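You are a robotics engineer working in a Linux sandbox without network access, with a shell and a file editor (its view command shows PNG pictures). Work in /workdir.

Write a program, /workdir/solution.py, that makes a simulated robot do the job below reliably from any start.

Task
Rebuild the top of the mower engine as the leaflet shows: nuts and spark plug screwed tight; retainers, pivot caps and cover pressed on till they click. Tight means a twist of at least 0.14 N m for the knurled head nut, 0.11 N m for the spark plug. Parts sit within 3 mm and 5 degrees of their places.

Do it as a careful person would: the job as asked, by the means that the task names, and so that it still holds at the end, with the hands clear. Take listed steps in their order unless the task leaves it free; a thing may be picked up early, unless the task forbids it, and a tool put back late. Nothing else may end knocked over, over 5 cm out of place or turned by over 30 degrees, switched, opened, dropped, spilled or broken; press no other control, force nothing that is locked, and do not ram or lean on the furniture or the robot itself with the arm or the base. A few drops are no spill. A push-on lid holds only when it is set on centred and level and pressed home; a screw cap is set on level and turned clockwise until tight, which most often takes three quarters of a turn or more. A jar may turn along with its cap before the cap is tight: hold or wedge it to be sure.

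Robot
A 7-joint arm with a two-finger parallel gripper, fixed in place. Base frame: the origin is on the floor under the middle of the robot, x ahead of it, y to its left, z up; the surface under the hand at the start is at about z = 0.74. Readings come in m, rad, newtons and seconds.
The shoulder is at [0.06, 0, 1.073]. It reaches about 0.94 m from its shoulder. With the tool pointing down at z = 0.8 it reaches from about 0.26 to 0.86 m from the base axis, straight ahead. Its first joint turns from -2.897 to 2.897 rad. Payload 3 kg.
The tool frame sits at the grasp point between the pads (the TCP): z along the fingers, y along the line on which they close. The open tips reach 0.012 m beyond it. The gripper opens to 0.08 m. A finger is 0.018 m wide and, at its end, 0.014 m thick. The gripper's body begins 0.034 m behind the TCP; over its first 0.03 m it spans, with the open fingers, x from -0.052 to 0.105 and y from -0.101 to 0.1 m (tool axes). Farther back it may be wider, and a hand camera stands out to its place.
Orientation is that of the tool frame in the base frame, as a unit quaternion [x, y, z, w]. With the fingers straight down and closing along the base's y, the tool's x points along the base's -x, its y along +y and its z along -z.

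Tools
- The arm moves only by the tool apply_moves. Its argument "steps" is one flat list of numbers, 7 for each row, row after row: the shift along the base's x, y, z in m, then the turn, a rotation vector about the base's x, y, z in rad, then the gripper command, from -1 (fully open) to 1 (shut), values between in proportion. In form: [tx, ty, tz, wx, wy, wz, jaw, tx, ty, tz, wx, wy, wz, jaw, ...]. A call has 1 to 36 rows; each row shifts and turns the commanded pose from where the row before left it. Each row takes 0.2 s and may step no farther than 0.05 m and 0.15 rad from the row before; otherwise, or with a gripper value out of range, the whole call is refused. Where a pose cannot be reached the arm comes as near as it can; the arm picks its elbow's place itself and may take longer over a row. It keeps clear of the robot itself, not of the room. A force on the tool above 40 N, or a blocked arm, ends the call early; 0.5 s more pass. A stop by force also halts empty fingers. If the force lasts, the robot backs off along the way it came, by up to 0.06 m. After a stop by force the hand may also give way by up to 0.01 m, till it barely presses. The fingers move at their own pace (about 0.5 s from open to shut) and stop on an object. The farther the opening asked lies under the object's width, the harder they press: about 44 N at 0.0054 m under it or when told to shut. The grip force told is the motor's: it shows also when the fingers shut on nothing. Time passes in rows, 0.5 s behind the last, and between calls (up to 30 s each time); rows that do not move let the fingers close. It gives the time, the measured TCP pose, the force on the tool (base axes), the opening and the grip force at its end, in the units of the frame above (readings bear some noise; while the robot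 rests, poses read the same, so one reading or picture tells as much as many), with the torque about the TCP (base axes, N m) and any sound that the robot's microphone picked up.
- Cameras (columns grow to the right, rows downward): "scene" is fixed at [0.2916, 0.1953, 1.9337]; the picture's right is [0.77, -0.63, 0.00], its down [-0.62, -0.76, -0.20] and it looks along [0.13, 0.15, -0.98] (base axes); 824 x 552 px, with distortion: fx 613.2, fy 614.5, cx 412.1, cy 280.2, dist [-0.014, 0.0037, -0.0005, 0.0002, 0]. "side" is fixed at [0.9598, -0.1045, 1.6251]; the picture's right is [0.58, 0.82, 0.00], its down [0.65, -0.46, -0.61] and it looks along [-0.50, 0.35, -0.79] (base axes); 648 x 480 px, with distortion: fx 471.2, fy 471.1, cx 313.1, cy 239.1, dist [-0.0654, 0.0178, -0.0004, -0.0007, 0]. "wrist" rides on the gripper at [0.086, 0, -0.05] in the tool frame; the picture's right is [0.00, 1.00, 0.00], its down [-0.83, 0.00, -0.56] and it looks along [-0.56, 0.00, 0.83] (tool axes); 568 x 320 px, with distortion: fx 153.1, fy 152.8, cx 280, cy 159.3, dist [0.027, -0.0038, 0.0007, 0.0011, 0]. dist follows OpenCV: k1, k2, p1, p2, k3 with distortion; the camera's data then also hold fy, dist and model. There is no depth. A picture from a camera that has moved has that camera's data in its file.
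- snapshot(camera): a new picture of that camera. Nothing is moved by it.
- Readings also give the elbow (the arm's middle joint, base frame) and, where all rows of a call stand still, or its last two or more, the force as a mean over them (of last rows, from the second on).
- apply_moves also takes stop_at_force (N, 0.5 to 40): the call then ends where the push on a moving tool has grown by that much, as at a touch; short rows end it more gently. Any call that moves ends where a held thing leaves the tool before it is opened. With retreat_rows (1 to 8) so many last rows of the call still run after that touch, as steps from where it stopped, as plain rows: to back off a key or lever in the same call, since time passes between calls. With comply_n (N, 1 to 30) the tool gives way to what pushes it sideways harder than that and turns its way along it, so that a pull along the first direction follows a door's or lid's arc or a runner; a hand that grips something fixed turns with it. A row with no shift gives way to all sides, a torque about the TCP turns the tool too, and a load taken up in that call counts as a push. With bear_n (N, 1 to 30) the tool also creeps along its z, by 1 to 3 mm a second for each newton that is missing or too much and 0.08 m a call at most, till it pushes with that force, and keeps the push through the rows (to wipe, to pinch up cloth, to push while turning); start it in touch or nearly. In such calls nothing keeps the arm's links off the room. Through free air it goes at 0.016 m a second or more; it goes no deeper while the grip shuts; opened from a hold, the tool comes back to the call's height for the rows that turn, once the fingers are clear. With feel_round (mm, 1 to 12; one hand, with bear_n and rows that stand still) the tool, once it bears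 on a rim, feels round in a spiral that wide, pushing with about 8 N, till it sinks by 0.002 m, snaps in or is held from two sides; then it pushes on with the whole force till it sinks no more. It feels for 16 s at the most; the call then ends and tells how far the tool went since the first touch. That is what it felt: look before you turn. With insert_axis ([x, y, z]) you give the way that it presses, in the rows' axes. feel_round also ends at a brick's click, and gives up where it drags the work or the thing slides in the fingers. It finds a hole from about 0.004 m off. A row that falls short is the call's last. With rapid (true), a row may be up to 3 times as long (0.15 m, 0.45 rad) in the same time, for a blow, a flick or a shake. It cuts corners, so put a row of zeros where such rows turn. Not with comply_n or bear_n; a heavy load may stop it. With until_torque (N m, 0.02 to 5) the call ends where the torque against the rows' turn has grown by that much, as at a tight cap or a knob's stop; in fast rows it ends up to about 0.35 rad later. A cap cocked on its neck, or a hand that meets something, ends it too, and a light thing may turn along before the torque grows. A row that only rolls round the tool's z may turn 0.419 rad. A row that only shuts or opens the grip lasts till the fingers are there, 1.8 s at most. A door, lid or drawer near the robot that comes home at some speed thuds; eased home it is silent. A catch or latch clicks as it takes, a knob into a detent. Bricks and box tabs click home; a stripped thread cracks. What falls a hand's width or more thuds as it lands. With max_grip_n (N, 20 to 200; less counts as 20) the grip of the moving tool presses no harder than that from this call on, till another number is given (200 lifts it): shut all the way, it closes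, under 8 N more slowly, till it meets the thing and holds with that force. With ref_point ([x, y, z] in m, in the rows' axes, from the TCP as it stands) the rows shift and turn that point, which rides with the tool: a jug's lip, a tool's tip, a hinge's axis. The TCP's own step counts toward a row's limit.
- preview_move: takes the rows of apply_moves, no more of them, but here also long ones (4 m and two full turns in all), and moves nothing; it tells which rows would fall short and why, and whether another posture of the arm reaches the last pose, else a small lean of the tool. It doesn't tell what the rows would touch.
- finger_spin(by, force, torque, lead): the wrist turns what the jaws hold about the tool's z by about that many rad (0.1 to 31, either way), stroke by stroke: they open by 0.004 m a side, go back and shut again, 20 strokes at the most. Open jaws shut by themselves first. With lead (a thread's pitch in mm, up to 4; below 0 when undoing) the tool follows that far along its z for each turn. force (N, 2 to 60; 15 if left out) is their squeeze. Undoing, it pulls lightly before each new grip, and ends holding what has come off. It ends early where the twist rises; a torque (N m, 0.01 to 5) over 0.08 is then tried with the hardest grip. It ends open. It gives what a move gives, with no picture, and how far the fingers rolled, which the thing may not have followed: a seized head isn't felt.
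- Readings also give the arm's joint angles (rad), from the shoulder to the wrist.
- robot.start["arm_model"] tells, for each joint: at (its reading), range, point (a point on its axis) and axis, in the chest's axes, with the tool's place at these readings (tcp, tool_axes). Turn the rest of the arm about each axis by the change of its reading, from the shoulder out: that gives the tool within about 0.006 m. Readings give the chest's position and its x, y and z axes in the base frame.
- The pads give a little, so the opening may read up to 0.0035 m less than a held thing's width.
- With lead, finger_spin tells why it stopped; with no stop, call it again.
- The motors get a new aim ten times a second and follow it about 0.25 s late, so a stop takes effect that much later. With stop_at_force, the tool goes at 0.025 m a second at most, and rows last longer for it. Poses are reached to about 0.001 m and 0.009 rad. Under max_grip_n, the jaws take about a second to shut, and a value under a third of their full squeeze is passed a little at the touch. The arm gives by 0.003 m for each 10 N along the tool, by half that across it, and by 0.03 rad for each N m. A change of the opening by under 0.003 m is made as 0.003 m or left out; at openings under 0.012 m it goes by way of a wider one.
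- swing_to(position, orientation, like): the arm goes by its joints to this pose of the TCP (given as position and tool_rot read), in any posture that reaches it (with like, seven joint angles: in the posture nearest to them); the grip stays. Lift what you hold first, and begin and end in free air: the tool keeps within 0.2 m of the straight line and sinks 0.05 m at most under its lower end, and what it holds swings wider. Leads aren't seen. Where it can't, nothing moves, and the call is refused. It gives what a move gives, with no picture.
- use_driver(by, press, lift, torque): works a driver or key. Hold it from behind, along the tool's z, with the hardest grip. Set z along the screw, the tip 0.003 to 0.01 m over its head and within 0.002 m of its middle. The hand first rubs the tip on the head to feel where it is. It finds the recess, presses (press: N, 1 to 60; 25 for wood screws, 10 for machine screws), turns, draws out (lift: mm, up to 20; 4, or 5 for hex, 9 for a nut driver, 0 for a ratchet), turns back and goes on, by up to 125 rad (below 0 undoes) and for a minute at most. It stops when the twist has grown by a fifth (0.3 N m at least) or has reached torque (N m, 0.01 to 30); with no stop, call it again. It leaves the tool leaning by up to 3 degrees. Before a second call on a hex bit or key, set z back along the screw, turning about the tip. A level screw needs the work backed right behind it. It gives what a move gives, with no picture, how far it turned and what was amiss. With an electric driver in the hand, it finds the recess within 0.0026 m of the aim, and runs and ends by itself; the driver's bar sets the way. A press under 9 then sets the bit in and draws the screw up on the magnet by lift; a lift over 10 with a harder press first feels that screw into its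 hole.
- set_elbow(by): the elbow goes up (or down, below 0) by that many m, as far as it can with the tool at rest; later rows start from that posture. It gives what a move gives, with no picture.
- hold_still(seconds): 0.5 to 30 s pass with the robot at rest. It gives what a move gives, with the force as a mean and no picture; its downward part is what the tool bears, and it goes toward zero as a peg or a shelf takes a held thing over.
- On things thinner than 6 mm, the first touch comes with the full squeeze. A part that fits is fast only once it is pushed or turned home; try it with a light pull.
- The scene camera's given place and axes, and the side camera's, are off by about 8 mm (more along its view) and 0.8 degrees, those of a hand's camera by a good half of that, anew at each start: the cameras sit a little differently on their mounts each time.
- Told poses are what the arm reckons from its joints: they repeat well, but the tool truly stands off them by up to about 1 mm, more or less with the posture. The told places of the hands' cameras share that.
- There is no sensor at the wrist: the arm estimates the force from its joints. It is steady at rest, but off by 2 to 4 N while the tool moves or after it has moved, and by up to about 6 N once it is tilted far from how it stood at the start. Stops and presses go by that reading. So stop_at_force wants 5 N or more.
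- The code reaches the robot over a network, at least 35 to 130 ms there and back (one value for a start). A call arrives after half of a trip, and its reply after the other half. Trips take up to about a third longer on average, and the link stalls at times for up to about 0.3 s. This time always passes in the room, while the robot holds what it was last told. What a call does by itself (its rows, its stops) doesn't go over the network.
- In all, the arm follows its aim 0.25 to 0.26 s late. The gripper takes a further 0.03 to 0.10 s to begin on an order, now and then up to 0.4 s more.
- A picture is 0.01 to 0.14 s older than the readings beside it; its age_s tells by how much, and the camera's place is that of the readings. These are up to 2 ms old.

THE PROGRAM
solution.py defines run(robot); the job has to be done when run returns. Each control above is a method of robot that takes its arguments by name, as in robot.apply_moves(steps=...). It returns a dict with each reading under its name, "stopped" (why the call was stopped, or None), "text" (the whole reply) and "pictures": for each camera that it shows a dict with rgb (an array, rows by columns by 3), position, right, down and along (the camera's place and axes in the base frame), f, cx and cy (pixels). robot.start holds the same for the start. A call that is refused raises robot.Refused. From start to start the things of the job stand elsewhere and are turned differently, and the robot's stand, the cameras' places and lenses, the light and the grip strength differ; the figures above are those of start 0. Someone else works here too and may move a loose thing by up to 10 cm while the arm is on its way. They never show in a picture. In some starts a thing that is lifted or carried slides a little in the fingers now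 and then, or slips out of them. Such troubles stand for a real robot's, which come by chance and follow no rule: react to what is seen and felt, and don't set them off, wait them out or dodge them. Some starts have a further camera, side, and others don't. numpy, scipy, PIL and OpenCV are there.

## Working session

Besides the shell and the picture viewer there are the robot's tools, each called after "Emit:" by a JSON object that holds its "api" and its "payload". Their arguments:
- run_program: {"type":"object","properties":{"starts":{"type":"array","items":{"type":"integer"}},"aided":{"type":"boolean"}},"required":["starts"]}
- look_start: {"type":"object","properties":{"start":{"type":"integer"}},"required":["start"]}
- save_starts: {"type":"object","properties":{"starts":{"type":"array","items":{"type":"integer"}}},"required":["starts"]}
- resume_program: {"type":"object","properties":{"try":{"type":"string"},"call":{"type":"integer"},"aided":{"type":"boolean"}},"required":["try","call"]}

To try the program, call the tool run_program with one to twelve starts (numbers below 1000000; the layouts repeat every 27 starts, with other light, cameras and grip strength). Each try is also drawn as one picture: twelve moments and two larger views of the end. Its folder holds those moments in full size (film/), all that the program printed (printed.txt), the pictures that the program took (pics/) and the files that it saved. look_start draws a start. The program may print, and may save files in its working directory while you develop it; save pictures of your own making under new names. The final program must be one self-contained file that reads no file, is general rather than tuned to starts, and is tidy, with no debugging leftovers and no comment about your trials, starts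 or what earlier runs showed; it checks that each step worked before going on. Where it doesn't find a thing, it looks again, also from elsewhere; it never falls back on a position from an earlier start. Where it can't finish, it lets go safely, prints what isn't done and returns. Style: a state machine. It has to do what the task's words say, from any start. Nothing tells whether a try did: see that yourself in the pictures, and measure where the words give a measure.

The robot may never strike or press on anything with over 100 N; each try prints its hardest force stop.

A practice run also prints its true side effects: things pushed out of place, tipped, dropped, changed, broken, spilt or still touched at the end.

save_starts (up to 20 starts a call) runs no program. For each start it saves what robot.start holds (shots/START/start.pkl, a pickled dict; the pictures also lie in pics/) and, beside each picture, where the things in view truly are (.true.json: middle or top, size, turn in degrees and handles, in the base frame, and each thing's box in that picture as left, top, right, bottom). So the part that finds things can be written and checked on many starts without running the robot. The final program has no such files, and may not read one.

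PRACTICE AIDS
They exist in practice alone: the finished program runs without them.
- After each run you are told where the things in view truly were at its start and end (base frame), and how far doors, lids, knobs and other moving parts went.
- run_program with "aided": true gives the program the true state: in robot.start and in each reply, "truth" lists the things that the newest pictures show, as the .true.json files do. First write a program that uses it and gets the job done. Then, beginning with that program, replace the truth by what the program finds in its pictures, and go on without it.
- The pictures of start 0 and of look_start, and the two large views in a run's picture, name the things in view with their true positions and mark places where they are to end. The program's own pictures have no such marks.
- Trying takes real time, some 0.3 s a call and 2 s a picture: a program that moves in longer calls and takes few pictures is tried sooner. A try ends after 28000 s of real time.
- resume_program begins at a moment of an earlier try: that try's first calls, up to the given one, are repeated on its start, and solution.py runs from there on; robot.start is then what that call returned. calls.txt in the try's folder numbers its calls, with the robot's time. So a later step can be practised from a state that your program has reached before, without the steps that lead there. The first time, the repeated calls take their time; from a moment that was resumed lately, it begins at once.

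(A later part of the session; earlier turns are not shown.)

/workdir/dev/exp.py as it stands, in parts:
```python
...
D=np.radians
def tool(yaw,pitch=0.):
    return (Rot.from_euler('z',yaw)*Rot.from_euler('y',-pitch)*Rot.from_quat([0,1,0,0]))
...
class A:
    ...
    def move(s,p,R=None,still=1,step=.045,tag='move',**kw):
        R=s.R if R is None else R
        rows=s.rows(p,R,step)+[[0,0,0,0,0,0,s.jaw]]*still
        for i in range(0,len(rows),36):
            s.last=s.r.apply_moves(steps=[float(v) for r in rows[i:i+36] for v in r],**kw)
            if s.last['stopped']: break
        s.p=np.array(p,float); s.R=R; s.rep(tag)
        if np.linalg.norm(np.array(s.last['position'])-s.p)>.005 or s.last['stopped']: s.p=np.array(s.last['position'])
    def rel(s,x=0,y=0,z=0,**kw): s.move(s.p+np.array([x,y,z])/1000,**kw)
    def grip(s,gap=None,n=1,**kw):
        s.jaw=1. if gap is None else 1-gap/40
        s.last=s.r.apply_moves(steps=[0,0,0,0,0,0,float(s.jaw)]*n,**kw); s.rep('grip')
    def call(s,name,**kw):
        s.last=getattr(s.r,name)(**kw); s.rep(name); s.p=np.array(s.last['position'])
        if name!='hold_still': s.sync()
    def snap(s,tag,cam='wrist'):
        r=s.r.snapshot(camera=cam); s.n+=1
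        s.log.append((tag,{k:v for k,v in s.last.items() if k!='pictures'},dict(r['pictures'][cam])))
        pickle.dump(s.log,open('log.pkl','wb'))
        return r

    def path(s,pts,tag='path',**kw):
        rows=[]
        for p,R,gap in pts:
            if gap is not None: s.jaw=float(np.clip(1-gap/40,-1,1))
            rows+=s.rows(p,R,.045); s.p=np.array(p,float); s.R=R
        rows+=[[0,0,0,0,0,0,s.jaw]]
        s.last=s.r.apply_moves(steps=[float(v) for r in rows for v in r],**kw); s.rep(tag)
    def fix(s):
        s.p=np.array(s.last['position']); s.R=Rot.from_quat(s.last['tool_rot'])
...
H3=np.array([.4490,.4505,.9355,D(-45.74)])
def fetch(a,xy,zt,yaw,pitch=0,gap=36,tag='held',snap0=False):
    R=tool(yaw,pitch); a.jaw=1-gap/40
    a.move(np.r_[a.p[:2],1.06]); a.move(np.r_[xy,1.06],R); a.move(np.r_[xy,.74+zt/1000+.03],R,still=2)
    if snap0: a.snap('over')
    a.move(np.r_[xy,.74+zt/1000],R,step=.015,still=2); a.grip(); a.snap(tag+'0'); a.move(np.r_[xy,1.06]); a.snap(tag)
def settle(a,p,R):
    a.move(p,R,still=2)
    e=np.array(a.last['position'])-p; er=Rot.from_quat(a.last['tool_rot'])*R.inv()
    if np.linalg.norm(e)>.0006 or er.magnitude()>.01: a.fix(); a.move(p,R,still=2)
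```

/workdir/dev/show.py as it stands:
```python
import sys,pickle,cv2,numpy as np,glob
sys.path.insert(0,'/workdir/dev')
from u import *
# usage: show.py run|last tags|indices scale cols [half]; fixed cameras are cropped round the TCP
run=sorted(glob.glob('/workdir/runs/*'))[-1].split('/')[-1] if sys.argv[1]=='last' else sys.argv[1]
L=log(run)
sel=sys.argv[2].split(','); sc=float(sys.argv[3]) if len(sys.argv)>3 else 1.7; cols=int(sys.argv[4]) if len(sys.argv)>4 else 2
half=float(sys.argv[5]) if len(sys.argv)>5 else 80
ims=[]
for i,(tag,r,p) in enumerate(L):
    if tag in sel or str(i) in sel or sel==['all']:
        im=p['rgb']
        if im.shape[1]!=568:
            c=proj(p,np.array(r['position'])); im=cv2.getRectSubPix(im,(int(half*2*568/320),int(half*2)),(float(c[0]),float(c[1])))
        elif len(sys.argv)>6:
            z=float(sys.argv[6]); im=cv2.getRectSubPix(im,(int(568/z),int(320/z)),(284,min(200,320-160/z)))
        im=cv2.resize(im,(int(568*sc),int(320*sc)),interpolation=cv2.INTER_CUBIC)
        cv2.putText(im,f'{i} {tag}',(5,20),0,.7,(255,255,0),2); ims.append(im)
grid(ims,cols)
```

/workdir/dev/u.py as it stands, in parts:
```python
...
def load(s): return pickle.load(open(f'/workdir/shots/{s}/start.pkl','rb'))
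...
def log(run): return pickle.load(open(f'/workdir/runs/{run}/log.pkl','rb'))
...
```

View /workdir/tmp/a.png

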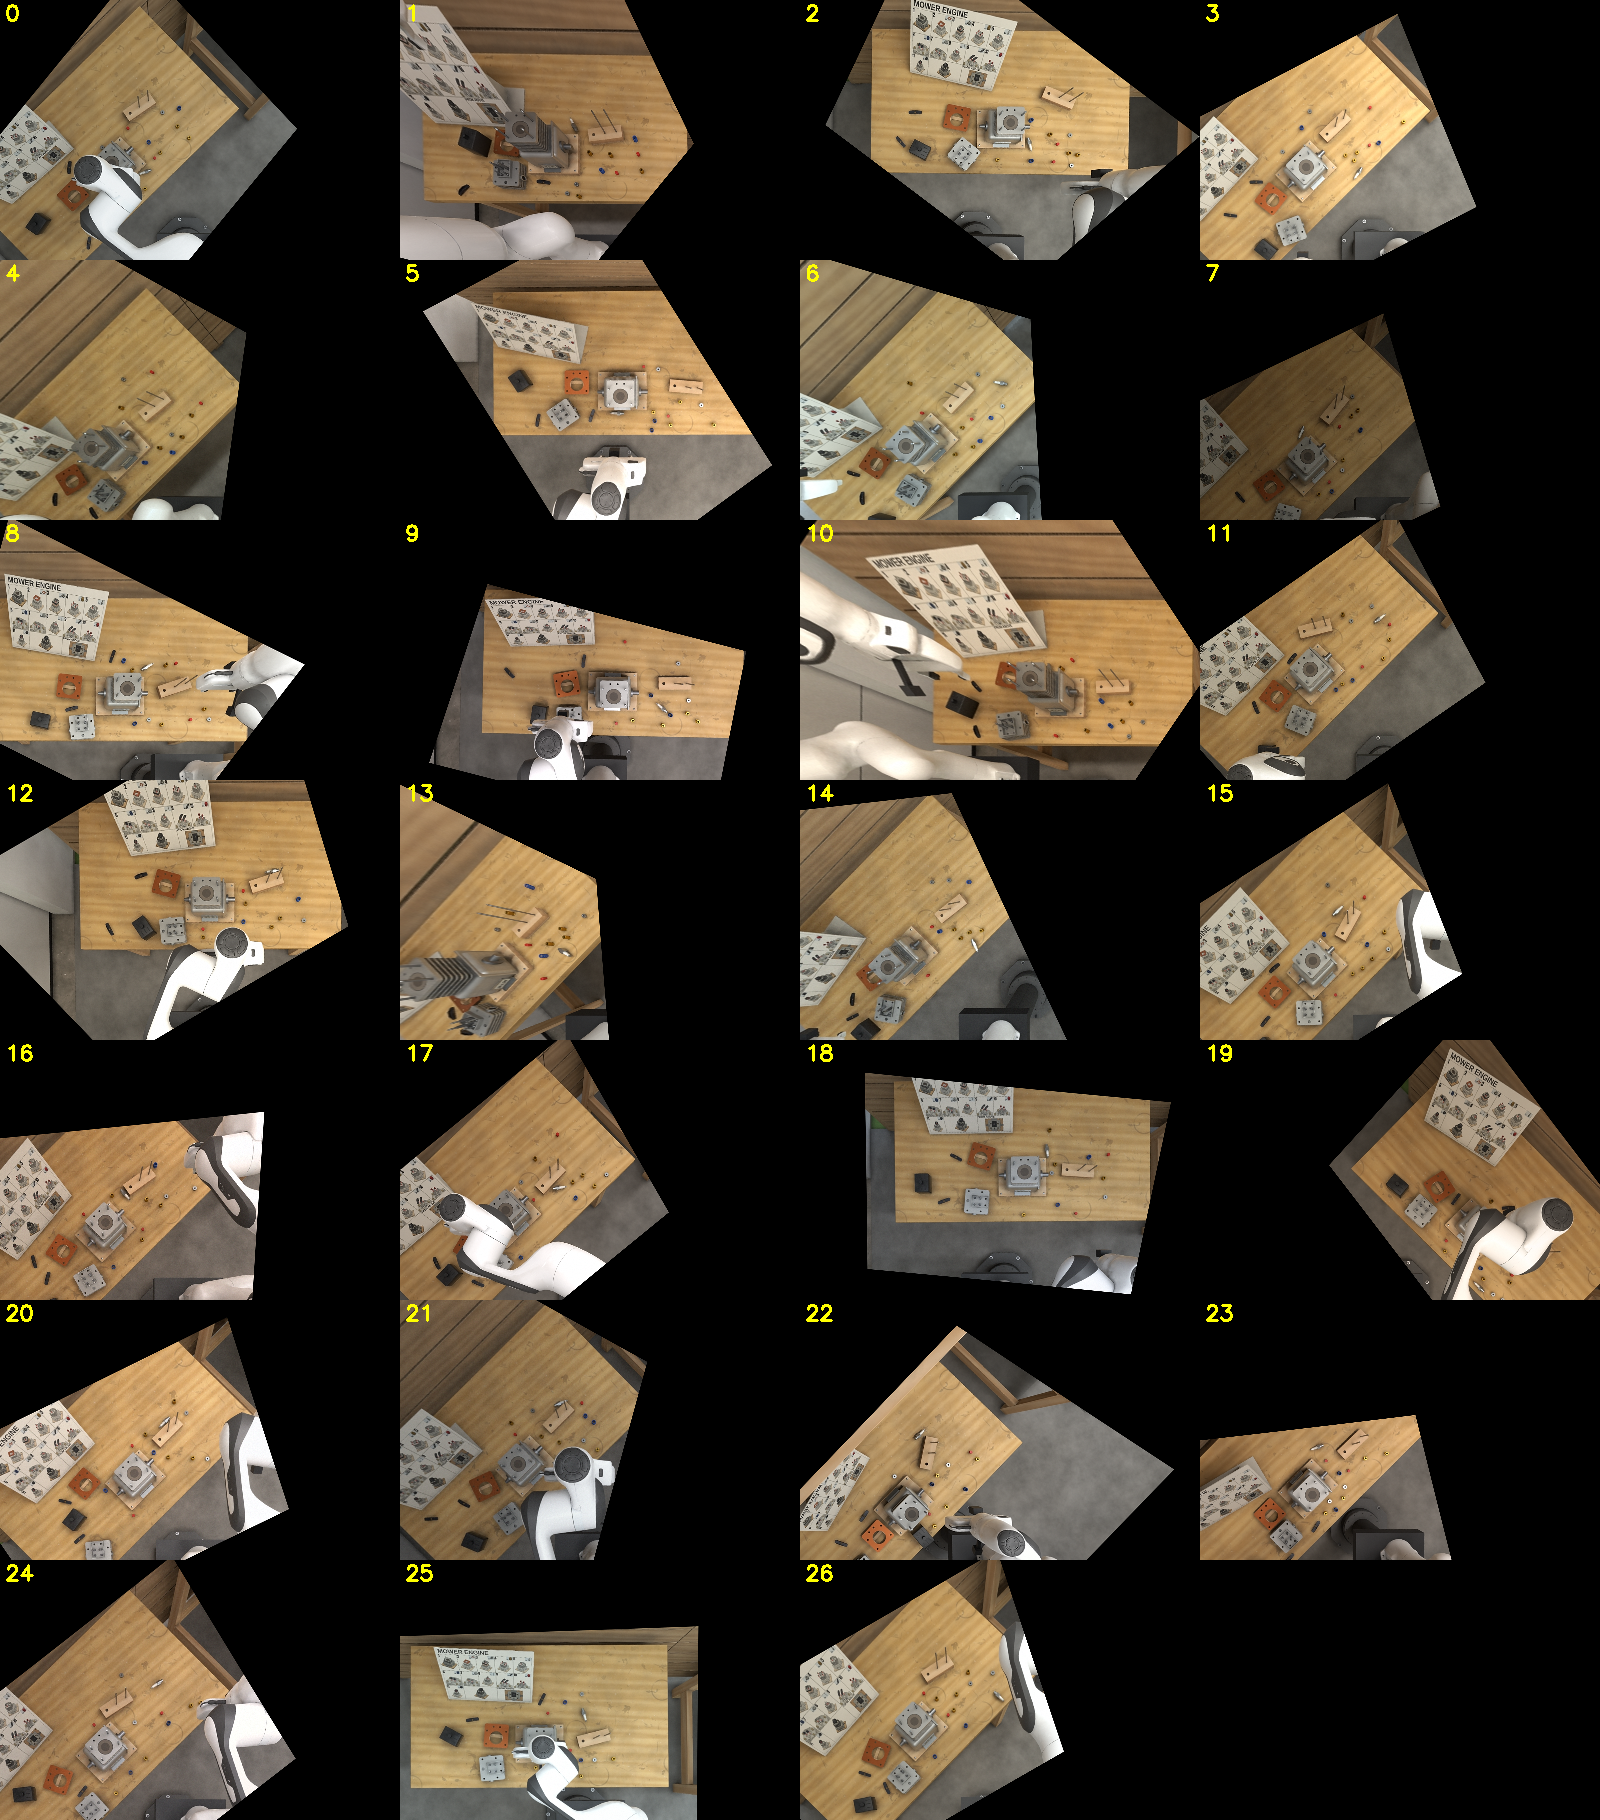

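```bash
mkdir -p /workdir/src; cd /workdir; cat > src/a_base.py <<'E'
"""Rebuilds the top of a mower engine: gasket, head, nuts, plug, valve gear and cover.

Lengths are metres in the robot's base frame, except for the drawings of the parts and of the
hand, which are in millimetres. The engine's frame has its origin in the middle of the bore, +y
toward the push rod holes and +z up; the gasket and the head use the same frame.
"""
import itertools
from dataclasses import dataclass, field

import cv2
import numpy as np
from scipy import ndimage
from scipy.spatial.transform import Rotation

MM = 1e-3
DEG = np.pi / 180
UP = np.array([0.0, 0.0, 1.0])


class Trouble(Exception):
    """A step did not work; the state machine decides what comes next."""


# ------------------------------------------------------------------------------------------------
# Poses
# ------------------------------------------------------------------------------------------------

def turn(axis, angle):
    return Rotation.from_rotvec(np.multiply(axis, angle)).as_matrix()


def rotvec(matrix):
    return Rotation.from_matrix(matrix).as_rotvec()


def wrap(angle, period=2 * np.pi):
    return (angle + period / 2) % period - period / 2


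def unit(v):
    return np.asarray(v, float) / (np.linalg.norm(v, axis=-1, keepdims=True) + 1e-12)


def heading(angle):
    return np.array([np.cos(angle), np.sin(angle), 0.0])


def pointing(yaw, pitch=0.0):
    """Tool axes with the camera looking toward yaw and the fingers leant that way by pitch."""
    return turn(UP, yaw) @ turn([0, -1, 0], pitch) @ np.diag([-1.0, 1.0, -1.0])


class Pose:
    """A place p and axes R; pose(x, y, z) is the point with these local millimetres."""

    def __init__(self, p, R=np.eye(3)):
        self.p, self.R = np.array(p, float), np.array(R, float)

    @staticmethod
    def flat(x, y, z, yaw=0.0):
        return Pose([x, y, z], turn(UP, yaw))

    @property
    def yaw(self):
        return np.arctan2(self.R[1, 0] - self.R[0, 1], self.R[0, 0] + self.R[1, 1])

    @property
    def tilt(self):
        return np.arccos(np.clip(self.R[2, 2], -1, 1))

    def __call__(self, x=0.0, y=0.0, z=0.0):
        return self.p + self.R @ [x, y, z] * MM

    def __matmul__(self, other):
        return Pose(self.p + self.R @ other.p, self.R @ other.R)

    def inverse(self):
        return Pose(-self.R.T @ self.p, self.R.T)

    def points(self, local):
        return self.p + np.asarray(local) @ self.R.T * MM

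    def local(self, points):
        return (np.asarray(points) - self.p) @ self.R / MM

    def shifted(self, shift):
        return Pose(self.p + shift, self.R)

    def raised(self, millimetres):
        return self.shifted(UP * millimetres * MM)

    def moved(self, x=0.0, y=0.0, z=0.0, yaw=0.0):
        return Pose(self(x, y, z), self.R @ turn(UP, yaw))

    def level(self):
        return Pose(self.p, turn(UP, self.yaw))


def apart(a, b):
    """Horizontal distance in millimetres."""
    return float(np.linalg.norm((np.asarray(a) - b)[:2])) / MM


E
cat > src/b_kin.py <<'E'
# ------------------------------------------------------------------------------------------------
# The arm's shape and its joints
# ------------------------------------------------------------------------------------------------

def lattice(xs, ys, zs, radius):
    return np.array([(x, y, z, radius) for x in xs for y in ys for z in zs], float)


# Balls (x, y, z, radius) in the tool frame. FINGER is the +y finger with the jaws shut.
FINGER = np.vstack([lattice((-9, 0, 9), (0, 7, 14), (12,), 0)]
                   + [lattice((-4.5, 4.5), (4.5, thick - 4.5), (z,), 4.6) for z, thick in
                      ((7, 14), (1, 14.5), (-5, 16), (-12, 19), (-19, 22), (-26, 25), (-32, 27))])
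HAND = np.vstack([lattice(np.linspace(-22, 22, 5), np.linspace(-100, 100, 21), (-35,), 1),
                  lattice((-14, 14), np.linspace(-88, 88, 9), (-52, -76), 16),
                  lattice((0,), np.linspace(-70, 70, 7), (-98,), 33),
                  lattice((-42,), (-12, 0, 12), (-50, -65, -80), 12),
                  lattice((-52,), (-22, 0, 22), (-40,), 0),
                  lattice((93,), (0,), (-61,), 24), lattice((45, 70), (-8, 8), (-72, -95), 20),
                  lattice((0,), (0,), (-140, -175, -210, -245), 49)])
# Balls along the forearm (toward the wrist, along the wrist's hinge, radius) from the wrist.
FOREARM = np.array([(-384, 0, 62), (-340, 0, 60), (-300, 0, 58), (-260, 0, 58), (-220, 8, 56),
                    (-185, 35, 46), (-150, 68, 38), (-115, 82, 38), (-80, 86, 40), (-45, 84, 46),
                    (0, 74, 56), (0, 35, 52), (0, -5, 54)], float)


def hand_balls(gap):
    """The hand's balls at this opening, and the room that each wants around it."""
    finger = FINGER + [0, gap / 2, 0, 0]
    balls = np.vstack([finger, finger * [1, -1, 1, 1], HAND])
    return balls, np.r_[np.full(2 * len(finger), 2.0), np.full(len(HAND), 6.0)]


class Chain:
    """Forward and inverse kinematics from the robot's own description, for many poses at once."""

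    ARM_ROOM = 12.0
    JOINT_ROOM = np.array([0.1, 0.1, 0.1, 0.1, 0.1, 0.1, 0.2])

    def __init__(self, start):
        model = start["arm_model"]
        chest = Pose(start["chest position"], np.transpose(start["chest axes"]))
        self.at = np.array(model["at"])
        self.low, self.high = np.transpose(model["range"])
        self.point = chest.points(np.array(model["point"]) / MM)
        self.axis = unit(np.array(model["axis"]) @ chest.R.T)
        self.tool = chest @ Pose(model["tcp"], Rotation.from_matrix(
            np.transpose(model["tool_axes"])).as_matrix())
        self.shoulder = self.point[1]
        self.cross = np.array([np.cross(np.eye(3), a) for a in self.axis])

    def azimuth(self, p):
        return np.arctan2(p[..., 1] - self.shoulder[1], p[..., 0] - self.shoulder[0])

    def radius(self, p):
        return np.linalg.norm((p - self.shoulder)[..., :2], axis=-1)

    def forward(self, q):
        """Tool places, tool axes, joint points and joint axes for the postures q."""
        R, t = np.tile(np.eye(3), (len(q), 1, 1)), np.zeros((len(q), 3))
        points, axes = [], []
        for point, axis, K, angle in zip(self.point, self.axis, self.cross, (q - self.at).T):
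            points.append(R @ point + t)
            axes.append(R @ axis)
            angle = angle[:, None, None]
            R = R @ (np.eye(3) + np.sin(angle) * K + (1 - np.cos(angle)) * (K @ K))
            t = points[-1] - R @ point
        return R @ self.tool.p + t, R @ self.tool.R, np.stack(points, 1), np.stack(axes, 1)

    def guess(self, p, R):
        """A plain elbow-up posture near each pose, with the last joint inside its range."""
        azimuth = self.azimuth(p - 0.2 * R[:, :, 2])
        q = np.tile([0.0, 0.4, 0.0, 1.8, 0.0, 0.94, 0.0], (len(p), 1))
        q[:, 0] = azimuth
        ahead = self.forward(q)[1]
        roll = np.arctan2(np.sum(R[:, :, 0] * ahead[:, :, 1] - R[:, :, 1] * ahead[:, :, 0], 1),
                          np.sum(R[:, :, 0] * ahead[:, :, 0] + R[:, :, 1] * ahead[:, :, 1], 1))
        middle = (self.low[6] + self.high[6]) / 2
        q[:, 6] = middle + wrap(roll - middle)
        return q

    def solve(self, poses, swivel=None, seed=None):
        """Postures for these poses, and which are good; swivel leans the elbow's hinge."""
        p, R = np.array([pose.p for pose in poses]), np.array([pose.R for pose in poses])
        q = self.guess(p, R) if seed is None else np.broadcast_to(seed, (len(p), 7)).copy()
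        if swivel is None:
            swivel = self.forward(q)[3][:, 3, 2]
        for _ in range(40):
            at, axes_now, points, axes = self.forward(q)
            error = np.c_[p - at, 0.3 * rotvec(R @ axes_now.transpose(0, 2, 1)),
                          0.1 * (swivel - axes[:, 3, 2])]
            if abs(error).max() < 2e-5:
                break
            lean = np.cross(axes, axes[:, 3:4])[:, :, 2:] * (np.arange(7) < 3)[:, None]
            J = np.concatenate([np.cross(axes, at[:, None] - points), 0.3 * axes, 0.1 * lean], 2)
            step = np.linalg.solve(J @ J.transpose(0, 2, 1) + 1e-4 * np.eye(7),
                                   J @ error[:, :, None])[:, :, 0]
            step /= np.maximum(1, abs(step).max(1, keepdims=True) / 0.4)
            q = np.clip(q + step, self.low + self.JOINT_ROOM, self.high - self.JOINT_ROOM)
        return q, (abs(error[:, :6]).max(1) < 5e-4) & (q[:, 3] > 0.62)

    def arm_balls(self, q):
        """Centres (posture, ball, 3) and radii of balls that cover the forearm and the wrist."""
        _, _, points, axes = self.forward(q)
        wrist, along, hinge = points[:, 5, None], axes[:, 4, None], axes[:, 5, None]
        centres = wrist + (FOREARM[:, :1] * along + FOREARM[:, 1:2] * hinge) * MM
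        elbow = points[:, 3, None] + np.array([[-55], [55]]) * axes[:, 3, None] * MM
        link = (points[:, 5, None] + points[:, 6, None] * 0 + 0)
        return np.concatenate([centres, elbow], 1), np.r_[FOREARM[:, 2], 62, 62]


# ------------------------------------------------------------------------------------------------
# Obstacles
# ------------------------------------------------------------------------------------------------

class Solid:
    """A box between two corners in a pose's frame, swollen sideways by a radius."""

    def __init__(self, pose, low, high, radius=0.0):
        low, high = np.array(low, float), np.array(high, float)
        self.pose = Pose(pose(*(low + high) / 2), pose.R)
        self.half, self.radius = (high - low) / 2, radius
        self.reach = np.linalg.norm(self.half) + radius

    @staticmethod
    def post(pose, x, y, radius, bottom, top):
        return Solid(pose, (x, y, bottom), (x, y, top), radius)

    def distance(self, points):
        """Signed distance in millimetres."""
        d = abs(self.pose.local(points)) - self.half
        side = (np.hypot(np.maximum(d[..., 0], 0), np.maximum(d[..., 1], 0))
                + np.minimum(np.maximum(d[..., 0], d[..., 1]), 0) - self.radius)
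        return (np.hypot(np.maximum(side, 0), np.maximum(d[..., 2], 0))
                + np.minimum(np.maximum(side, d[..., 2]), 0))


def room(solids, centres, radii, enough=40.0):
    """Least free space (mm, at most enough) between each set of balls and the solids."""
    least = np.full(len(centres), enough)
    low, high = centres.min((0, 1)), centres.max((0, 1))
    for solid in solids:
        nearest = np.clip(solid.pose.p, low, high)
        if np.linalg.norm(nearest - solid.pose.p) / MM < solid.reach + radii.max() + enough:
            least = np.minimum(least, (solid.distance(centres) - radii).min(1))
    return least


def hand_room(solids, poses, gap):
    """What is left of the free space round the hand at each pose, beyond the room it wants."""
    balls, wanted = hand_balls(gap)
    return room(solids, np.array([pose.points(balls[:, :3]) for pose in poses]), balls[:, 3] + wanted)


E
cat > tmp/m.py <<'E'
import sys; sys.path.insert(0,'/workdir/dev')
from u import load,log
exec(open('/workdir/src/a_base.py').read()+open('/workdir/src/b_kin.py').read())
ch=Chain(load(3)); L=log('027_start3')
q=np.array([r['joint angles'] for _,r,_ in L]); p,R,pts,ax=ch.forward(q)
print(np.round((p-[r['position'] for _,r,_ in L])*1000,1)[:8]); print(q[6:9])
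H=Pose.flat(.4490,.4505,.9355,-45.74*DEG)
S=[Solid.post(H,0,-34,6,0,50),Solid.post(H,0,-34,3,0,58),Solid.post(H,16,27,3.75,0,46),Solid.post(H,48,33,9,0,18),Solid.post(H,48,-33,9,0,18),Solid(H,(-60,-49,-34),(60,67,0))]
c,r=ch.arm_balls(q)
for s in S: print(np.round(room([s],c,r)[6:9],1),(s.distance(c[7])-r).argmin())
import time; t=time.time()
poses=[Pose(r['position'],Rotation.from_quat(r['tool_rot']).as_matrix()) for _,r,_ in L]*40
qq,ok=ch.solve(poses,0.); print(time.time()-t,ok.mean()); print(np.round(qq[:12]-q,2)); print(ax[:,3,2].round(2))
print(np.round(np.linalg.norm(pts[0,5]-pts[0,6]),4), Pose(p[0],R[0]).local(pts[0]).round(0))
E
python tmp/m.py
```

```text
[[-0.3 -0.1 -0.3]
 [-0.5 -0.7 -0.6]
 [-0.3  0.1  0.1]
 [ 0.5 -0.2 -0.2]
 [-1.   0.8  0. ]
 [-0.7  0.4 -0.2]
 [-0.9  1.1  0.6]
 [-0.9  0.5  0. ]]
[[ 0.712  1.126 -0.08   1.007  0.087  1.011  0.   ]
 [ 0.709  1.183 -0.077  0.967  0.087  0.984  0.009]
 [ 0.693  0.902 -0.066  0.737  0.054  1.503  0.023]]
[40. 32. 40.] 7
[40.  28.2 40. ] 7
[12.7 -1.  40. ] 9
[21.5  9.4 40. ] 9
[40. 40. 40.] 8
[18.8 -1.1 40. ] 10
0.020682334899902344 1.0
[[-0.21 -0.01  0.19  0.   -0.21 -0.01  0.14]
 [-0.18 -0.01  0.16  0.   -0.23 -0.01  0.16]
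 [-0.25  0.    0.25 -0.   -0.01  0.    0.  ]
 [ 0.04 -0.   -0.05 -0.    0.01  0.   -0.01]
 [ 0.05  0.   -0.05 -0.    0.02  0.   -0.01]
 [ 0.05 -0.   -0.06 -0.    0.01  0.   -0.01]
 [-0.05  0.    0.08 -0.   -0.09 -0.    0.03]
 [-0.04  0.    0.08 -0.01 -0.09  0.    0.03]
 [-0.03 -0.    0.07  0.   -0.05 -0.    0.02]
 [-0.11 -0.    0.12  0.   -0.03 -0.    0.03]
 [-0.11 -0.    0.11 -0.   -0.04  0.    0.02]
 [-0.1  -0.    0.11 -0.   -0.02 -0.    0.02]]
[-0.09 -0.09 -0.    0.01  0.01  0.01 -0.07 -0.07 -0.05 -0.03 -0.03 -0.02]
0.1386 [[ 549.  -11. -279.]
 [ 549.  -11. -279.]
 [ 401.   22. -556.]
 [ 328.   23. -517.]
 [  87.   11. -207.]
 [  87.   11. -207.]
 [   0.   -0. -100.]]
```

```bash
cd /workdir; sed -i '/link = (points\[:, 5, None\] + points/d' src/b_kin.py; cat > tmp/m.py <<'E'
import sys; sys.path.insert(0,'/workdir/dev')
from u import load,log
exec(open('/workdir/src/a_base.py').read()+open('/workdir/src/b_kin.py').read())
ch=Chain(load(3))
H=Pose.flat(.4490,.4505,.9355,-45.74*DEG)
base=[Solid(H,(-78,-68,-195),(90,78,-85)),Solid(H,(-122,-84,-195),(122,108,-183)),Solid(H,(-115,5,-150),(130,5,-120),15),Solid(H,(-60,-49,-100),(60,69,-35))]
bare=base+[Solid.post(H,x,y,4,-35,9) for x in (-48,48) for y in (-33,33)]
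full=base+[Solid.post(H,0,-34,6,0,58),Solid(H,(-20,23,0),(20,31,46)),Solid(H,(-57,-42,-34),(57,42,18)),Solid(H,(-60,-49,-34),(60,69,0))]
for xy in [(.557,.576),(.755,.442),(.673,.481),(.407,.706),(.244,.834)]:
  for nm,S in (('bare',bare),('full',full)):
    out=[]
    for pitch in (0,10,20,30,45,60):
      best=None
      for sw in (0,-.35,.35,-.7,.7):
        yaws=np.arange(0,360,15)
        P=[Pose([*xy,.755],pointing(y*DEG,pitch*DEG)) for y in yaws]
        q,ok=ch.solve(P,sw); c,r=ch.arm_balls(q); a=room(S,c,r); h=hand_room(S,P,30)
        sc=np.where(ok&(h>0),a-abs(sw)*3,-99); k=sc.argmax()
        if best is None or sc[k]>best[0]: best=(round(sc[k]),int(wrap(yaws[k]*DEG-ch.azimuth(P[0].p))/DEG),sw)
      out.append((pitch,best))
    print(xy,nm,out)
E
python tmp/m.py
```

```text
(0.557, 0.576) bare [(0, (-5, 145, -0.35)), (10, (30, 160, -0.35)), (20, (-99, -49, 0)), (30, (-99, -49, 0)), (45, (-99, -49, 0)), (60, (-99, -49, 0))]
(0.557, 0.576) full [(0, (-26, 145, 0)), (10, (4, 175, 0)), (20, (-99, -49, 0)), (30, (-99, -49, 0)), (45, (-99, -49, 0)), (60, (-99, -49, 0))]
(0.755, 0.442) bare [(0, (-99, -32, 0)), (10, (39, 27, 0.35)), (20, (40, 42, 0)), (30, (40, 42, 0)), (45, (40, 27, 0)), (60, (40, 12, 0))]
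(0.755, 0.442) full [(0, (-99, -32, 0)), (10, (30, 12, 0.7)), (20, (40, 42, 0)), (30, (40, 42, 0)), (45, (40, 27, 0)), (60, (40, 12, 0))]
(0.673, 0.481) bare [(0, (22, 126, -0.7)), (10, (35, 96, -0.7)), (20, (40, 81, 0)), (30, (40, 66, 0)), (45, (40, 66, 0)), (60, (38, 81, 0.7))]
(0.673, 0.481) full [(0, (-10, 111, -0.35)), (10, (14, 111, 0)), (20, (36, 96, -0.35)), (30, (40, 81, 0)), (45, (40, 66, 0)), (60, (38, 81, 0.7))]
(0.407, 0.706) bare [(0, (40, -63, 0)), (10, (40, -63, 0)), (20, (40, -63, 0)), (30, (40, -63, 0)), (45, (40, 11, 0)), (60, (-50, 71, -0.35))]
(0.407, 0.706) full [(0, (40, -63, 0)), (10, (40, -63, 0)), (20, (40, -63, 0)), (30, (40, -63, 0)), (45, (40, 11, 0)), (60, (-50, 71, -0.35))]
(0.244, 0.834) bare [(0, (-99, -77, 0)), (10, (-99, -77, 0)), (20, (40, -2, 0)), (30, (40, -32, 0)), (45, (40, -47, 0)), (60, (40, -2, 0))]
(0.244, 0.834) full [(0, (-99, -77, 0)), (10, (-99, -77, 0)), (20, (40, -2, 0)), (30, (40, -32, 0)), (45, (40, -47, 0)), (60, (40, -2, 0))]
```

```bash
cd /workdir; cat >> dev/exp.py <<'E'
_ns={}
exec(open('/workdir/src/a_base.py').read()+open('/workdir/src/b_kin.py').read(),_ns)
def swing(a,p,R,sw=0.):
    from u import load
    ch=_ns['Chain'](load(3)); q,ok=ch.solve([_ns['Pose'](p,R.as_matrix())],sw)
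    a.call('swing_to',position=[float(v) for v in p],orientation=[float(v) for v in R.as_quat()],like=[float(v) for v in q[0]]); print(ok,np.round(q[0],2),a.last['joint angles'])
def azim(xy): return np.arctan2(xy[1],xy[0]-.06)
def far(a,xy,ztip,dyaw,pitch,to,gap=32,dyaw2=0,up=.1):
    R=tool(azim(xy)+D(dyaw),D(pitch)); z=.74+(ztip+12*np.cos(D(pitch))+9*np.sin(D(pitch)))/1000
    a.move(np.r_[a.p[:2],1.08]); a.grip(gap); swing(a,np.r_[xy,z+up+.12],R); a.move(np.r_[xy,z+.03],R,still=2); a.snap('over'); a.move(np.r_[xy,z],R,step=.015,still=2,stop_at_force=8); a.grip(); a.snap('held0')
    a.move(np.r_[xy,z+up+.12]); R2=tool(azim(to)+D(dyaw+dyaw2),D(pitch)); swing(a,np.r_[to,1.06],R2); a.move(np.r_[to,z+.02],R2); a.move(np.r_[to,z+.0005],R2,step=.007,still=2); a.grip(gap); a.rel(z=100); a.snap('put')
E
tail -1 runs/027_start3/calls.txt; cat > solution.py <<'E'
import sys; sys.path.insert(0,'/workdir/dev')
from exp import *
def run(robot):
    a=A(robot)
    far(a,(.755,.442),1.5,20,20,(.53,.25))
    far(a,(.557,.576),1.5,175,10,(.60,.22),up=.16)
E
```

```text
384 757.5 s snapshot
```

Emit:
{"api": "resume_program", "payload": {"try": "027_start3", "call": 384}}

```text
start 3: the program crashed; ended at 780 s after 18 calls; force stops 0; side effects: none; picture: runs/028_start3/film.png
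truly, at the start (base frame, m): copper head gasket middle [0.325, 0.631, 0.755], turned -38.0 degrees; cylinder head middle [0.169, 0.53, 0.78], turned 110.0 degrees; push rod middle [0.677, 0.316, 0.808], turned -46.0 degrees; valve spring middle [0.6, 0.103, 0.75], turned 57.0 degrees; rocker arm middle [0.244, 0.834, 0.745], turned 172.0 degrees; push rod middle [0.712, 0.277, 0.808], turned -46.0 degrees; valve spring middle [0.673, 0.481, 0.75], turned -108.0 degrees; rocker arm middle [0.407, 0.706, 0.745], turned 1.0 degrees; knurled head nut middle [0.539, 0.266, 0.749], turned -26.0 degrees; knurled head nut middle [0.514, 0.223, 0.749], turned 132.0 degrees; knurled head nut middle [0.703, -0.018, 0.749], turned 86.0 degrees; knurled head nut middle [0.553, 0.21, 0.749], turned 41.0 degrees; spark plug middle [0.45, 0.205, 0.75], turned -124.0 degrees; spring retainer middle [0.557, 0.576, 0.744], turned 118.0 degrees; spring retainer middle [0.755, 0.442, 0.744], turned 97.0 degrees; red pivot cap middle [0.589, 0.148, 0.748], turned 51.0 degrees
truly, at the end (base frame, m): copper head gasket middle [0.457, 0.458, 0.901], turned -45.0 degrees; cylinder head middle [0.458, 0.457, 0.942], turned -46.0 degrees; push rod middle [0.677, 0.316, 0.808], turned -46.0 degrees; valve spring middle [0.462, 0.438, 0.945], turned 138.0 degrees; rocker arm middle [0.244, 0.834, 0.745], turned 172.0 degrees; push rod middle [0.712, 0.277, 0.808], turned -46.0 degrees; valve spring middle [0.44, 0.463, 0.945], turned -160.0 degrees; rocker arm middle [0.407, 0.706, 0.745], turned 1.0 degrees; knurled head nut middle [0.393, 0.461, 0.944], turned 59.0 degrees; knurled head nut middle [0.508, 0.44, 0.944], turned 81.0 degrees; knurled head nut middle [0.703, -0.018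, 0.749], turned 86.0 degrees; knurled head nut middle [0.461, 0.393, 0.944], turned 127.0 degrees; spark plug middle [0.426, 0.427, 0.958], turned 137.0 degrees; spring retainer middle [0.557, 0.576, 0.744], turned 118.0 degrees; spring retainer middle [0.531, 0.249, 0.744], turned 92.0 degrees; red pivot cap middle [0.589, 0.148, 0.748], turned 51.0 degrees
.03] gap 0.0192 43.1 t 768.9  
10 swing_to [0.53, 0.2507, 1.0601] [-225.  -191.3   84.2] [  1  -1 -76] F [-0.1, 0.7, 1.6] T [0.09, 0.0, 0.1] gap 0.0192 42.3 t 771.7  
[ True] [ 0.47 -0.17  0.    2.39  0.22  0.6  -0.53] [0.443, -0.164, 0.028, 2.393, 0.229, 0.599, -0.538]
11 move [0.53, 0.2496, 0.7753] [ 0.  -0.4 -0.6] [ 1 -1  1] F [-0.5, 0.3, 2.3] T [0.09, 0.23, 0.11] gap 0.0192 43.2 t 773.9  
12 move [0.5301, 0.2494, 0.7562] [ 0.1 -0.6 -0.2] [ 1 -1  1] F [-0.3, 0.3, 2.3] T [0.0, 0.17, 0.0] gap 0.0192 42.5 t 775.4  
13 grip [0.5301, 0.2494, 0.7562] [ 0.1 -0.6 -0.2] [ 1 -1  1] F [-0.3, 0.3, 2.4] T [0.0, 0.18, 0.0] gap 0.0322 0.0 t 776.4  
14 move [0.5298, 0.2494, 0.8564] [-0.2 -0.6  0. ] [-1  3  3] F [-0.1, 0.3, 0.6] T [-0.01, 0.16, 0.04] gap 0.0322 0.1 t 777.7  
16 move [0.53, 0.2493, 1.0801] [ 0.  -0.7  0.1] [ 1 -1  1] F [0.6, 1.4, 1.0] T [-0.01, 0.09, 0.06] gap 0.0322 0.1 t 779.6  
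17 grip [0.53, 0.2492, 1.0797] [ 0.  -0.8 -0.3] [ 1 -1  1] F [0.5, 1.4, 0.8] T [0.0, 0.09, 0.05] gap 0.0322 0.0 t 780.3  
Traceback (most recent call last):
  File "solution.py", line 6, in run
    far(a,(.557,.576),1.5,175,10,(.60,.22),up=.16)
    ~~~^^^^^^^^^^^^^^^^^^^^^^^^^^^^^^^^^^^^^^^^^^^
  File "/workdir/dev/exp.py", line 87, in far
    a.move(np.r_[a.p[:2],1.08]); a.grip(gap); swing(a,np.r_[xy,z+up+.12],R); a.move(np.r_[xy,z+.03],R,still=2); a.snap('over'); a.move(np.r_[xy,z],R,step=.015,still=2,stop_at_force=8); a.grip(); a.snap('held0')
                                              ~~~~~^^^^^^^^^^^^^^^^^^^^^^^^
  File "/workdir/dev/exp.py", line 83, in swing
    a.call('swing_to',position=[float(v) for v in p],orientation=[float(v) for v in R.as_quat()],like=[float(v) for v in q[0]]); print(ok,np.round(q[0],2),a.last['joint angles'])
    ~~~~~~^^^^^^^^^^^^^^^^^^^^^^^^^^^^^^^^^^^^^^^^^^^^^^^^^^^^^^^^^^^^^^^^^^^^^^^^^^^^^^^^^^^^^^^^^^^^^^^^^^^^^^^^^^^^^^^^^^^^^
  File "/workdir/dev/exp.py", line 41, in call
    s.last=getattr(s.r,name)(**kw); s.rep(name); s.p=np.array(s.last['position'])
           ~~~~~~~~~~~~~~~~~^^^^^^
Refused: it found no way there; nothing moved
```

```bash
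cd /workdir; tail -1 runs/028_start3/calls.txt; cat > solution.py <<'E'
import sys; sys.path.insert(0,'/workdir/dev')
from exp import *
def run(robot):
    a=A(robot); a.jaw=1-32/40
    xy=(.531,.249); swing(a,np.r_[xy,1.06],tool(D(0)))
    fetch(a,xy,12+2,D(0),snap0=True); sx=1
    R=tool(H3[3]+D(90-45*sx))
    a.move(at(H3,16*sx,0,125),R); settle(a,at(H3,16*sx,0,14+34),R); a.snap('above')
    for k in range(16):
        a.move(at(H3,16*sx,0,14+30-k*1.),R,step=.005,still=2,tag='z%d'%(30-k))
        if a.last['ft_force'][2]>25: break
    a.snap('down')
    a.grip(24); a.rel(z=50); a.snap('after')
E
```

```text
401 780.3 s apply_moves
```

Emit:
{"api": "resume_program", "payload": {"try": "028_start3", "call": 401}}

```text
start 3: the program ran to its end; ended at 817 s after 33 calls; force stops 0; side effects: none; picture: runs/029_start3/film.png
truly, at the start (base frame, m): copper head gasket middle [0.325, 0.631, 0.755], turned -38.0 degrees; cylinder head middle [0.169, 0.53, 0.78], turned 110.0 degrees; push rod middle [0.677, 0.316, 0.808], turned -46.0 degrees; valve spring middle [0.6, 0.103, 0.75], turned 57.0 degrees; rocker arm middle [0.244, 0.834, 0.745], turned 172.0 degrees; push rod middle [0.712, 0.277, 0.808], turned -46.0 degrees; valve spring middle [0.673, 0.481, 0.75], turned -108.0 degrees; rocker arm middle [0.407, 0.706, 0.745], turned 1.0 degrees; knurled head nut middle [0.539, 0.266, 0.749], turned -26.0 degrees; knurled head nut middle [0.514, 0.223, 0.749], turned 132.0 degrees; knurled head nut middle [0.703, -0.018, 0.749], turned 86.0 degrees; knurled head nut middle [0.553, 0.21, 0.749], turned 41.0 degrees; spark plug middle [0.45, 0.205, 0.75], turned -124.0 degrees; spring retainer middle [0.557, 0.576, 0.744], turned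 118.0 degrees; spring retainer middle [0.755, 0.442, 0.744], turned 97.0 degrees; red pivot cap middle [0.589, 0.148, 0.748], turned 51.0 degrees
truly, at the end (base frame, m): copper head gasket middle [0.457, 0.458, 0.901], turned -45.0 degrees; cylinder head middle [0.458, 0.457, 0.942], turned -46.0 degrees; push rod middle [0.677, 0.316, 0.808], turned -46.0 degrees; valve spring middle [0.462, 0.438, 0.945], turned 138.0 degrees; rocker arm middle [0.244, 0.834, 0.745], turned 172.0 degrees; push rod middle [0.712, 0.277, 0.808], turned -46.0 degrees; valve spring middle [0.44, 0.463, 0.945], turned -160.0 degrees; rocker arm middle [0.407, 0.706, 0.745], turned 1.0 degrees; knurled head nut middle [0.393, 0.461, 0.944], turned 59.0 degrees; knurled head nut middle [0.508, 0.44, 0.944], turned 81.0 degrees; knurled head nut middle [0.703, -0.018, 0.749], turned 86.0 degrees; knurled head nut middle [0.461, 0.393, 0.944], turned 127.0 degrees; spark plug middle [0.426, 0.427, 0.958], turned 137.0 degrees; spring retainer middle [0.461, 0.439, 0.96], turned 92.0 degrees; red pivot cap middle [0.589, 0.148, 0.748], turned 51.0 degrees; red pivot cap middle [0.773, 0.146, 0.748], turned -82.0 degrees
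5  0.4 -0.6] [ 0  0 -1] F [1.0, 0.6, 1.2] T [-0.1, 0.14, -0.06] gap 0.0192 43.2 t 793.4  
12 move [0.4603, 0.4388, 0.9837] [ 0.1 -0.2  0.2] [ 2  0 -1] F [-0.3, 2.0, 0.9] T [-0.02, -0.07, 0.01] gap 0.0192 42.6 t 794.7  
14 z30 [0.46, 0.4389, 0.9789] [-0.2 -0.1 -0.6] [ 0  0 -1] F [0.5, 1.1, 2.3] T [0.06, 0.0, 0.14] gap 0.0192 42.7 t 796.0  
15 z29 [0.4602, 0.439, 0.9784] [ 0.  -0.  -0.1] [ 2  0 -1] F [0.5, 1.3, 3.2] T [0.08, -0.04, 0.14] gap 0.0192 42.7 t 797.1  
16 z28 [0.4604, 0.439, 0.9783] [ 0.2 -0.   0.8] [ 2  0 -1] F [0.5, 1.0, 4.6] T [0.09, -0.03, 0.15] gap 0.0192 43.3 t 798.3  
17 z27 [0.4611, 0.4389, 0.9775] [ 0.9 -0.1  1. ] [ 2 -2 -1] F [2.0, 1.2, 5.5] T [0.09, 0.02, 0.14] gap 0.0192 42.5 t 799.5  
18 z26 [0.4612, 0.4389, 0.9774] [ 1.  -0.1  1.9] [ 4 -4 -1] F [2.7, 2.3, 6.2] T [0.1, 0.01, 0.14] gap 0.0192 42.9 t 800.6  
19 z25 [0.4614, 0.4388, 0.9745] [ 1.2 -0.2  0. ] [ 2 -2 -1] F [3.9, 2.8, 3.0] T [0.12, 0.06, 0.15] gap 0.0192 42.7 t 801.8  
20 z24 [0.4613, 0.4389, 0.9739] [ 1.1 -0.1  0.4] [ 2 -2 -1] F [4.6, 1.2, 2.7] T [0.11, 0.08, 0.14] gap 0.0192 43.0 t 802.9  
21 z23 [0.4615, 0.4389, 0.9728] [ 1.3 -0.1  0.3] [ 2 -2 -1] F [3.8, 2.3, 3.4] T [0.09, 0.06, 0.13] gap 0.0192 43.1 t 804.1  
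22 z22 [0.4612, 0.439, 0.9718] [ 1.  -0.   0.3] [ 2 -2 -1] F [3.7, 2.5, 3.5] T [0.07, 0.06, 0.13] gap 0.0192 42.7 t 805.3  
23 z21 [0.4615, 0.4389, 0.9708] [ 1.3 -0.1  0.3] [ 2 -2 -1] F [3.4, 2.8, 3.2] T [0.0, 0.04, 0.15] gap 0.0192 42.4 t 806.4  
24 z20 [0.4614, 0.439, 0.9706] [ 1.2 -0.   1.1] [ 2 -2 -1] F [3.4, 1.0, 4.2] T [-0.02, 0.02, 0.16] gap 0.0192 43.3 t 807.6  
25 z19 [0.4614, 0.439, 0.9706] [ 1.2 -0.   2.1] [ 4 -2 -1] F [2.4, 2.2, 6.2] T [-0.02, 0.03, 0.16] gap 0.0192 42.8 t 808.8  
26 z18 [0.4614, 0.439, 0.9705] [ 1.2 -0.   3. ] [ 4 -2 -1] F [1.8, 1.7, 8.0] T [-0.03, 0.03, 0.16] gap 0.0192 42.9 t 809.9  
27 z17 [0.4614, 0.439, 0.9705] [ 1.2 -0.   4. ] [ 4 -4 -1] F [1.4, 1.0, 9.9] T [-0.03, 0.05, 0.15] gap 0.0192 43.6 t 811.1  
28 z16 [0.4614, 0.439, 0.9705] [ 1.2 -0.   5. ] [ 4 -4 -1] F [1.0, 0.5, 11.8] T [-0.03, 0.06, 0.16] gap 0.0192 43.1 t 812.2  
29 z15 [0.4618, 0.4391, 0.9695] [1.6 0.1 5. ] [ 6 -6 -3] F [2.1, -2.4, 21.5] T [-0.1, 0.1, 0.13] gap 0.0192 42.9 t 813.6  {'heard': 'snap'}
      heard: snap
31 grip [0.4618, 0.4391, 0.9694] [ 0.   0.  -0.1] [ 6 -6 -3] F [0.6, 1.0, 2.1] T [0.0, 0.13, 0.11] gap 0.0244 0.1 t 815.5  
32 move [0.4587, 0.4391, 1.0094] [ -3.1   0.  -10.1] [ 2  0 -3] F [0.1, 1.1, 1.4] T [0.06, 0.18, -0.13] gap 0.0244 0.0 t 816.7
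```

```bash
cd /workdir; tail -1 runs/029_start3/calls.txt; cat > solution.py <<'E'
import sys; sys.path.insert(0,'/workdir/dev')
from exp import *
def run(robot):
    a=A(robot); a.jaw=1-30/40; a.rel(z=50); a.fix()
    xy=np.array([.677,.316])
    for yaw in (-46,44,89):
        R=tool(D(yaw)); swing(a,np.r_[xy,1.0],R); a.move(np.r_[xy,.90],R,still=2); a.snap('rod'); a.move(np.r_[xy,1.0],R)
    R=tool(D(44)); a.move(np.r_[xy,.90],R); a.move(np.r_[xy,.869],R,step=.01,still=2); a.snap('pre'); a.grip(); a.snap('held0')
    a.move(np.r_[xy,.91],R,step=.01); a.snap('held1'); a.move(np.r_[xy,1.12],R); a.snap('held2')
    a.move(at(H3,16,54,124+60),tool(H3[3]+D(0))); a.move(at(H3,16,54,124+15),still=2); a.snap('above')
E
```

```text
434 816.7 s snapshot
```

Emit:
{"api": "resume_program", "payload": {"try": "029_start3", "call": 434}}

```text
start 3: the program ran to its end; ended at 846 s after 25 calls; force stops 0; side effects: eng rod0 is still touched; picture: runs/030_start3/film.png
truly, at the start (base frame, m): copper head gasket middle [0.325, 0.631, 0.755], turned -38.0 degrees; cylinder head middle [0.169, 0.53, 0.78], turned 110.0 degrees; push rod middle [0.677, 0.316, 0.808], turned -46.0 degrees; valve spring middle [0.6, 0.103, 0.75], turned 57.0 degrees; rocker arm middle [0.244, 0.834, 0.745], turned 172.0 degrees; push rod middle [0.712, 0.277, 0.808], turned -46.0 degrees; valve spring middle [0.673, 0.481, 0.75], turned -108.0 degrees; rocker arm middle [0.407, 0.706, 0.745], turned 1.0 degrees; knurled head nut middle [0.539, 0.266, 0.749], turned -26.0 degrees; knurled head nut middle [0.514, 0.223, 0.749], turned 132.0 degrees; knurled head nut middle [0.703, -0.018, 0.749], turned 86.0 degrees; knurled head nut middle [0.553, 0.21, 0.749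], turned 41.0 degrees; spark plug middle [0.45, 0.205, 0.75], turned -124.0 degrees; spring retainer middle [0.557, 0.576, 0.744], turned 118.0 degrees; spring retainer middle [0.755, 0.442, 0.744], turned 97.0 degrees; red pivot cap middle [0.589, 0.148, 0.748], turned 51.0 degrees
truly, at the end (base frame, m): copper head gasket middle [0.457, 0.458, 0.901], turned -45.0 degrees; cylinder head middle [0.458, 0.457, 0.942], turned -46.0 degrees; push rod middle [0.5, 0.478, 1.014], turned -136.0 degrees; valve spring middle [0.462, 0.438, 0.945], turned 138.0 degrees; rocker arm middle [0.244, 0.834, 0.745], turned 172.0 degrees; push rod middle [0.712, 0.277, 0.808], turned -46.0 degrees; valve spring middle [0.44, 0.463, 0.945], turned -160.0 degrees; rocker arm middle [0.407, 0.706, 0.745], turned 1.0 degrees; knurled head nut middle [0.393, 0.461, 0.944], turned 59.0 degrees; knurled head nut middle [0.508, 0.44, 0.944], turned 81.0 degrees; knurled head nut middle [0.703, -0.018, 0.749], turned 86.0 degrees; knurled head nut middle [0.461, 0.393, 0.944], turned 127.0 degrees; spark plug middle [0.426, 0.427, 0.958], turned 137.0 degrees; spring retainer middle [0.557, 0.576, 0.744], turned 118.0 degrees; spring retainer middle [0.461, 0.439, 0.96], turned 92.0 degrees; red pivot cap middle [0.589, 0.148, 0.748], turned 51.0 degrees
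1 move [0.4588, 0.439, 1.0592] [-0.1  0.1 -0. ] [0 0 0] F [-0.2, 0.5, 1.2] T [0.0, 0.08, 0.0] gap 0.0304 0.1 t 817.9  
2 swing_to [0.6774, 0.3154, 0.9996] [ 218.6 -123.6  -59.6] [  -2    5 -787] F [0.0, 1.8, 0.7] T [-0.15, 0.06, -0.07] gap 0.0304 0.1 t 819.4  
[ True] [ 0.47  0.51 -0.    1.54  0.    1.1   1.28] [0.476, 0.51, -0.005, 1.534, 0.005, 1.1, 1.272]
3 move [0.6765, 0.317, 0.9002] [-0.5  1.   0.2] [1 2 2] F [0.8, 0.3, 1.5] T [-0.13, 0.12, -0.06] gap 0.0304 0.1 t 821.0  
5 move [0.6764, 0.3171, 1.0002] [-0.6  1.1  0.2] [1 2 2] F [-0.7, 0.5, 1.4] T [-0.06, -0.01, 0.02] gap 0.0304 0.0 t 822.4  
6 swing_to [0.677, 0.316, 0.9999] [ 0.   0.  -0.1] [  -1   -2 1569] F [0.0, 1.5, 2.3] T [-0.31, 0.04, 0.07] gap 0.0304 0.0 t 825.3  
[ True] [ 0.47  0.51 -0.    1.54  0.    1.1  -0.3 ] [0.45, 0.508, 0.028, 1.538, -0.014, 1.094, -0.286]
7 move [0.677, 0.3162, 0.8996] [ 0.   0.2 -0.4] [ 1 -2 -4] F [0.3, 1.4, 1.4] T [-0.15, 0.15, 0.07] gap 0.0304 0.0 t 826.9  
9 move [0.6767, 0.3158, 1.0007] [-0.3 -0.2  0.7] [ 1 -2 -4] F [0.0, 1.4, 0.2] T [-0.26, -0.01, 0.01] gap 0.0304 0.1 t 828.3  
10 swing_to [0.6766, 0.3157, 0.9998] [-0.4 -0.3 -0.2] [  3   3 787] F [0.4, 0.1, 1.3] T [0.05, 0.15, -0.18] gap 0.0304 0.0 t 830.1  
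[ True] [ 0.47  0.51 -0.    1.54  0.    1.1  -1.08] [0.475, 0.51, -0.002, 1.536, 0.005, 1.1, -1.086]
11 move [0.677, 0.3162, 0.8994] [ 0.   0.2 -0.6] [-6 -6  2] F [0.4, 1.5, 1.5] T [-0.1, 0.03, -0.01] gap 0.0304 0.0 t 831.7  
13 move [0.6771, 0.316, 0.9999] [ 0.1  0.  -0.1] [-3 -6  2] F [0.8, 1.6, 1.1] T [-0.15, 0.16, -0.01] gap 0.0304 0.1 t 833.1  
14 move [0.6775, 0.3162, 0.8998] [ 0.5  0.2 -0.2] [-4  0 -5] F [0.0, 1.7, 2.4] T [-0.01, 0.03, -0.08] gap 0.0304 0.1 t 835.1  
15 move [0.6775, 0.3165, 0.8682] [ 0.5  0.5 -0.8] [-4  0 -4] F [0.4, 1.1, 1.6] T [-0.12, -0.02, 0.01] gap 0.0304 0.1 t 836.9  
17 grip [0.6774, 0.3167, 0.8683] [ 0.4  0.7 -0.7] [-3  3 -4] F [0.0, 1.7, 1.8] T [-0.07, 0.03, 0.0] gap 0.0048 42.8 t 837.9  
19 move [0.6772, 0.3165, 0.9091] [ 0.2  0.5 -0.9] [-4  0 -4] F [-0.1, 0.7, 0.0] T [0.03, 0.13, 0.04] gap 0.0048 43.3 t 839.7  
21 move [0.6776, 0.3161, 1.1198] [ 0.6  0.1 -0.2] [-4  0 -4] F [-0.6, 0.9, 2.0] T [0.09, 0.06, -0.1] gap 0.0048 42.6 t 841.5  
23 move [0.4994, 0.4776, 1.1188] [ 0.6  0.9 -0.7] [0 4 4] F [0.5, 0.9, 0.9] T [-0.08, 0.14, -0.03] gap 0.0048 43.0 t 844.8  
24 move [0.4996, 0.4771, 1.075] [0.8 0.4 0.5] [-1  3 -5] F [0.7, 1.5, 0.8] T [-0.14, 0.02, 0.01] gap 0.0048 43.3 t 845.9
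```

```bash
cd /workdir; python dev/show.py last all 0.9 3 80 1.7
```

```text
(no output)
```

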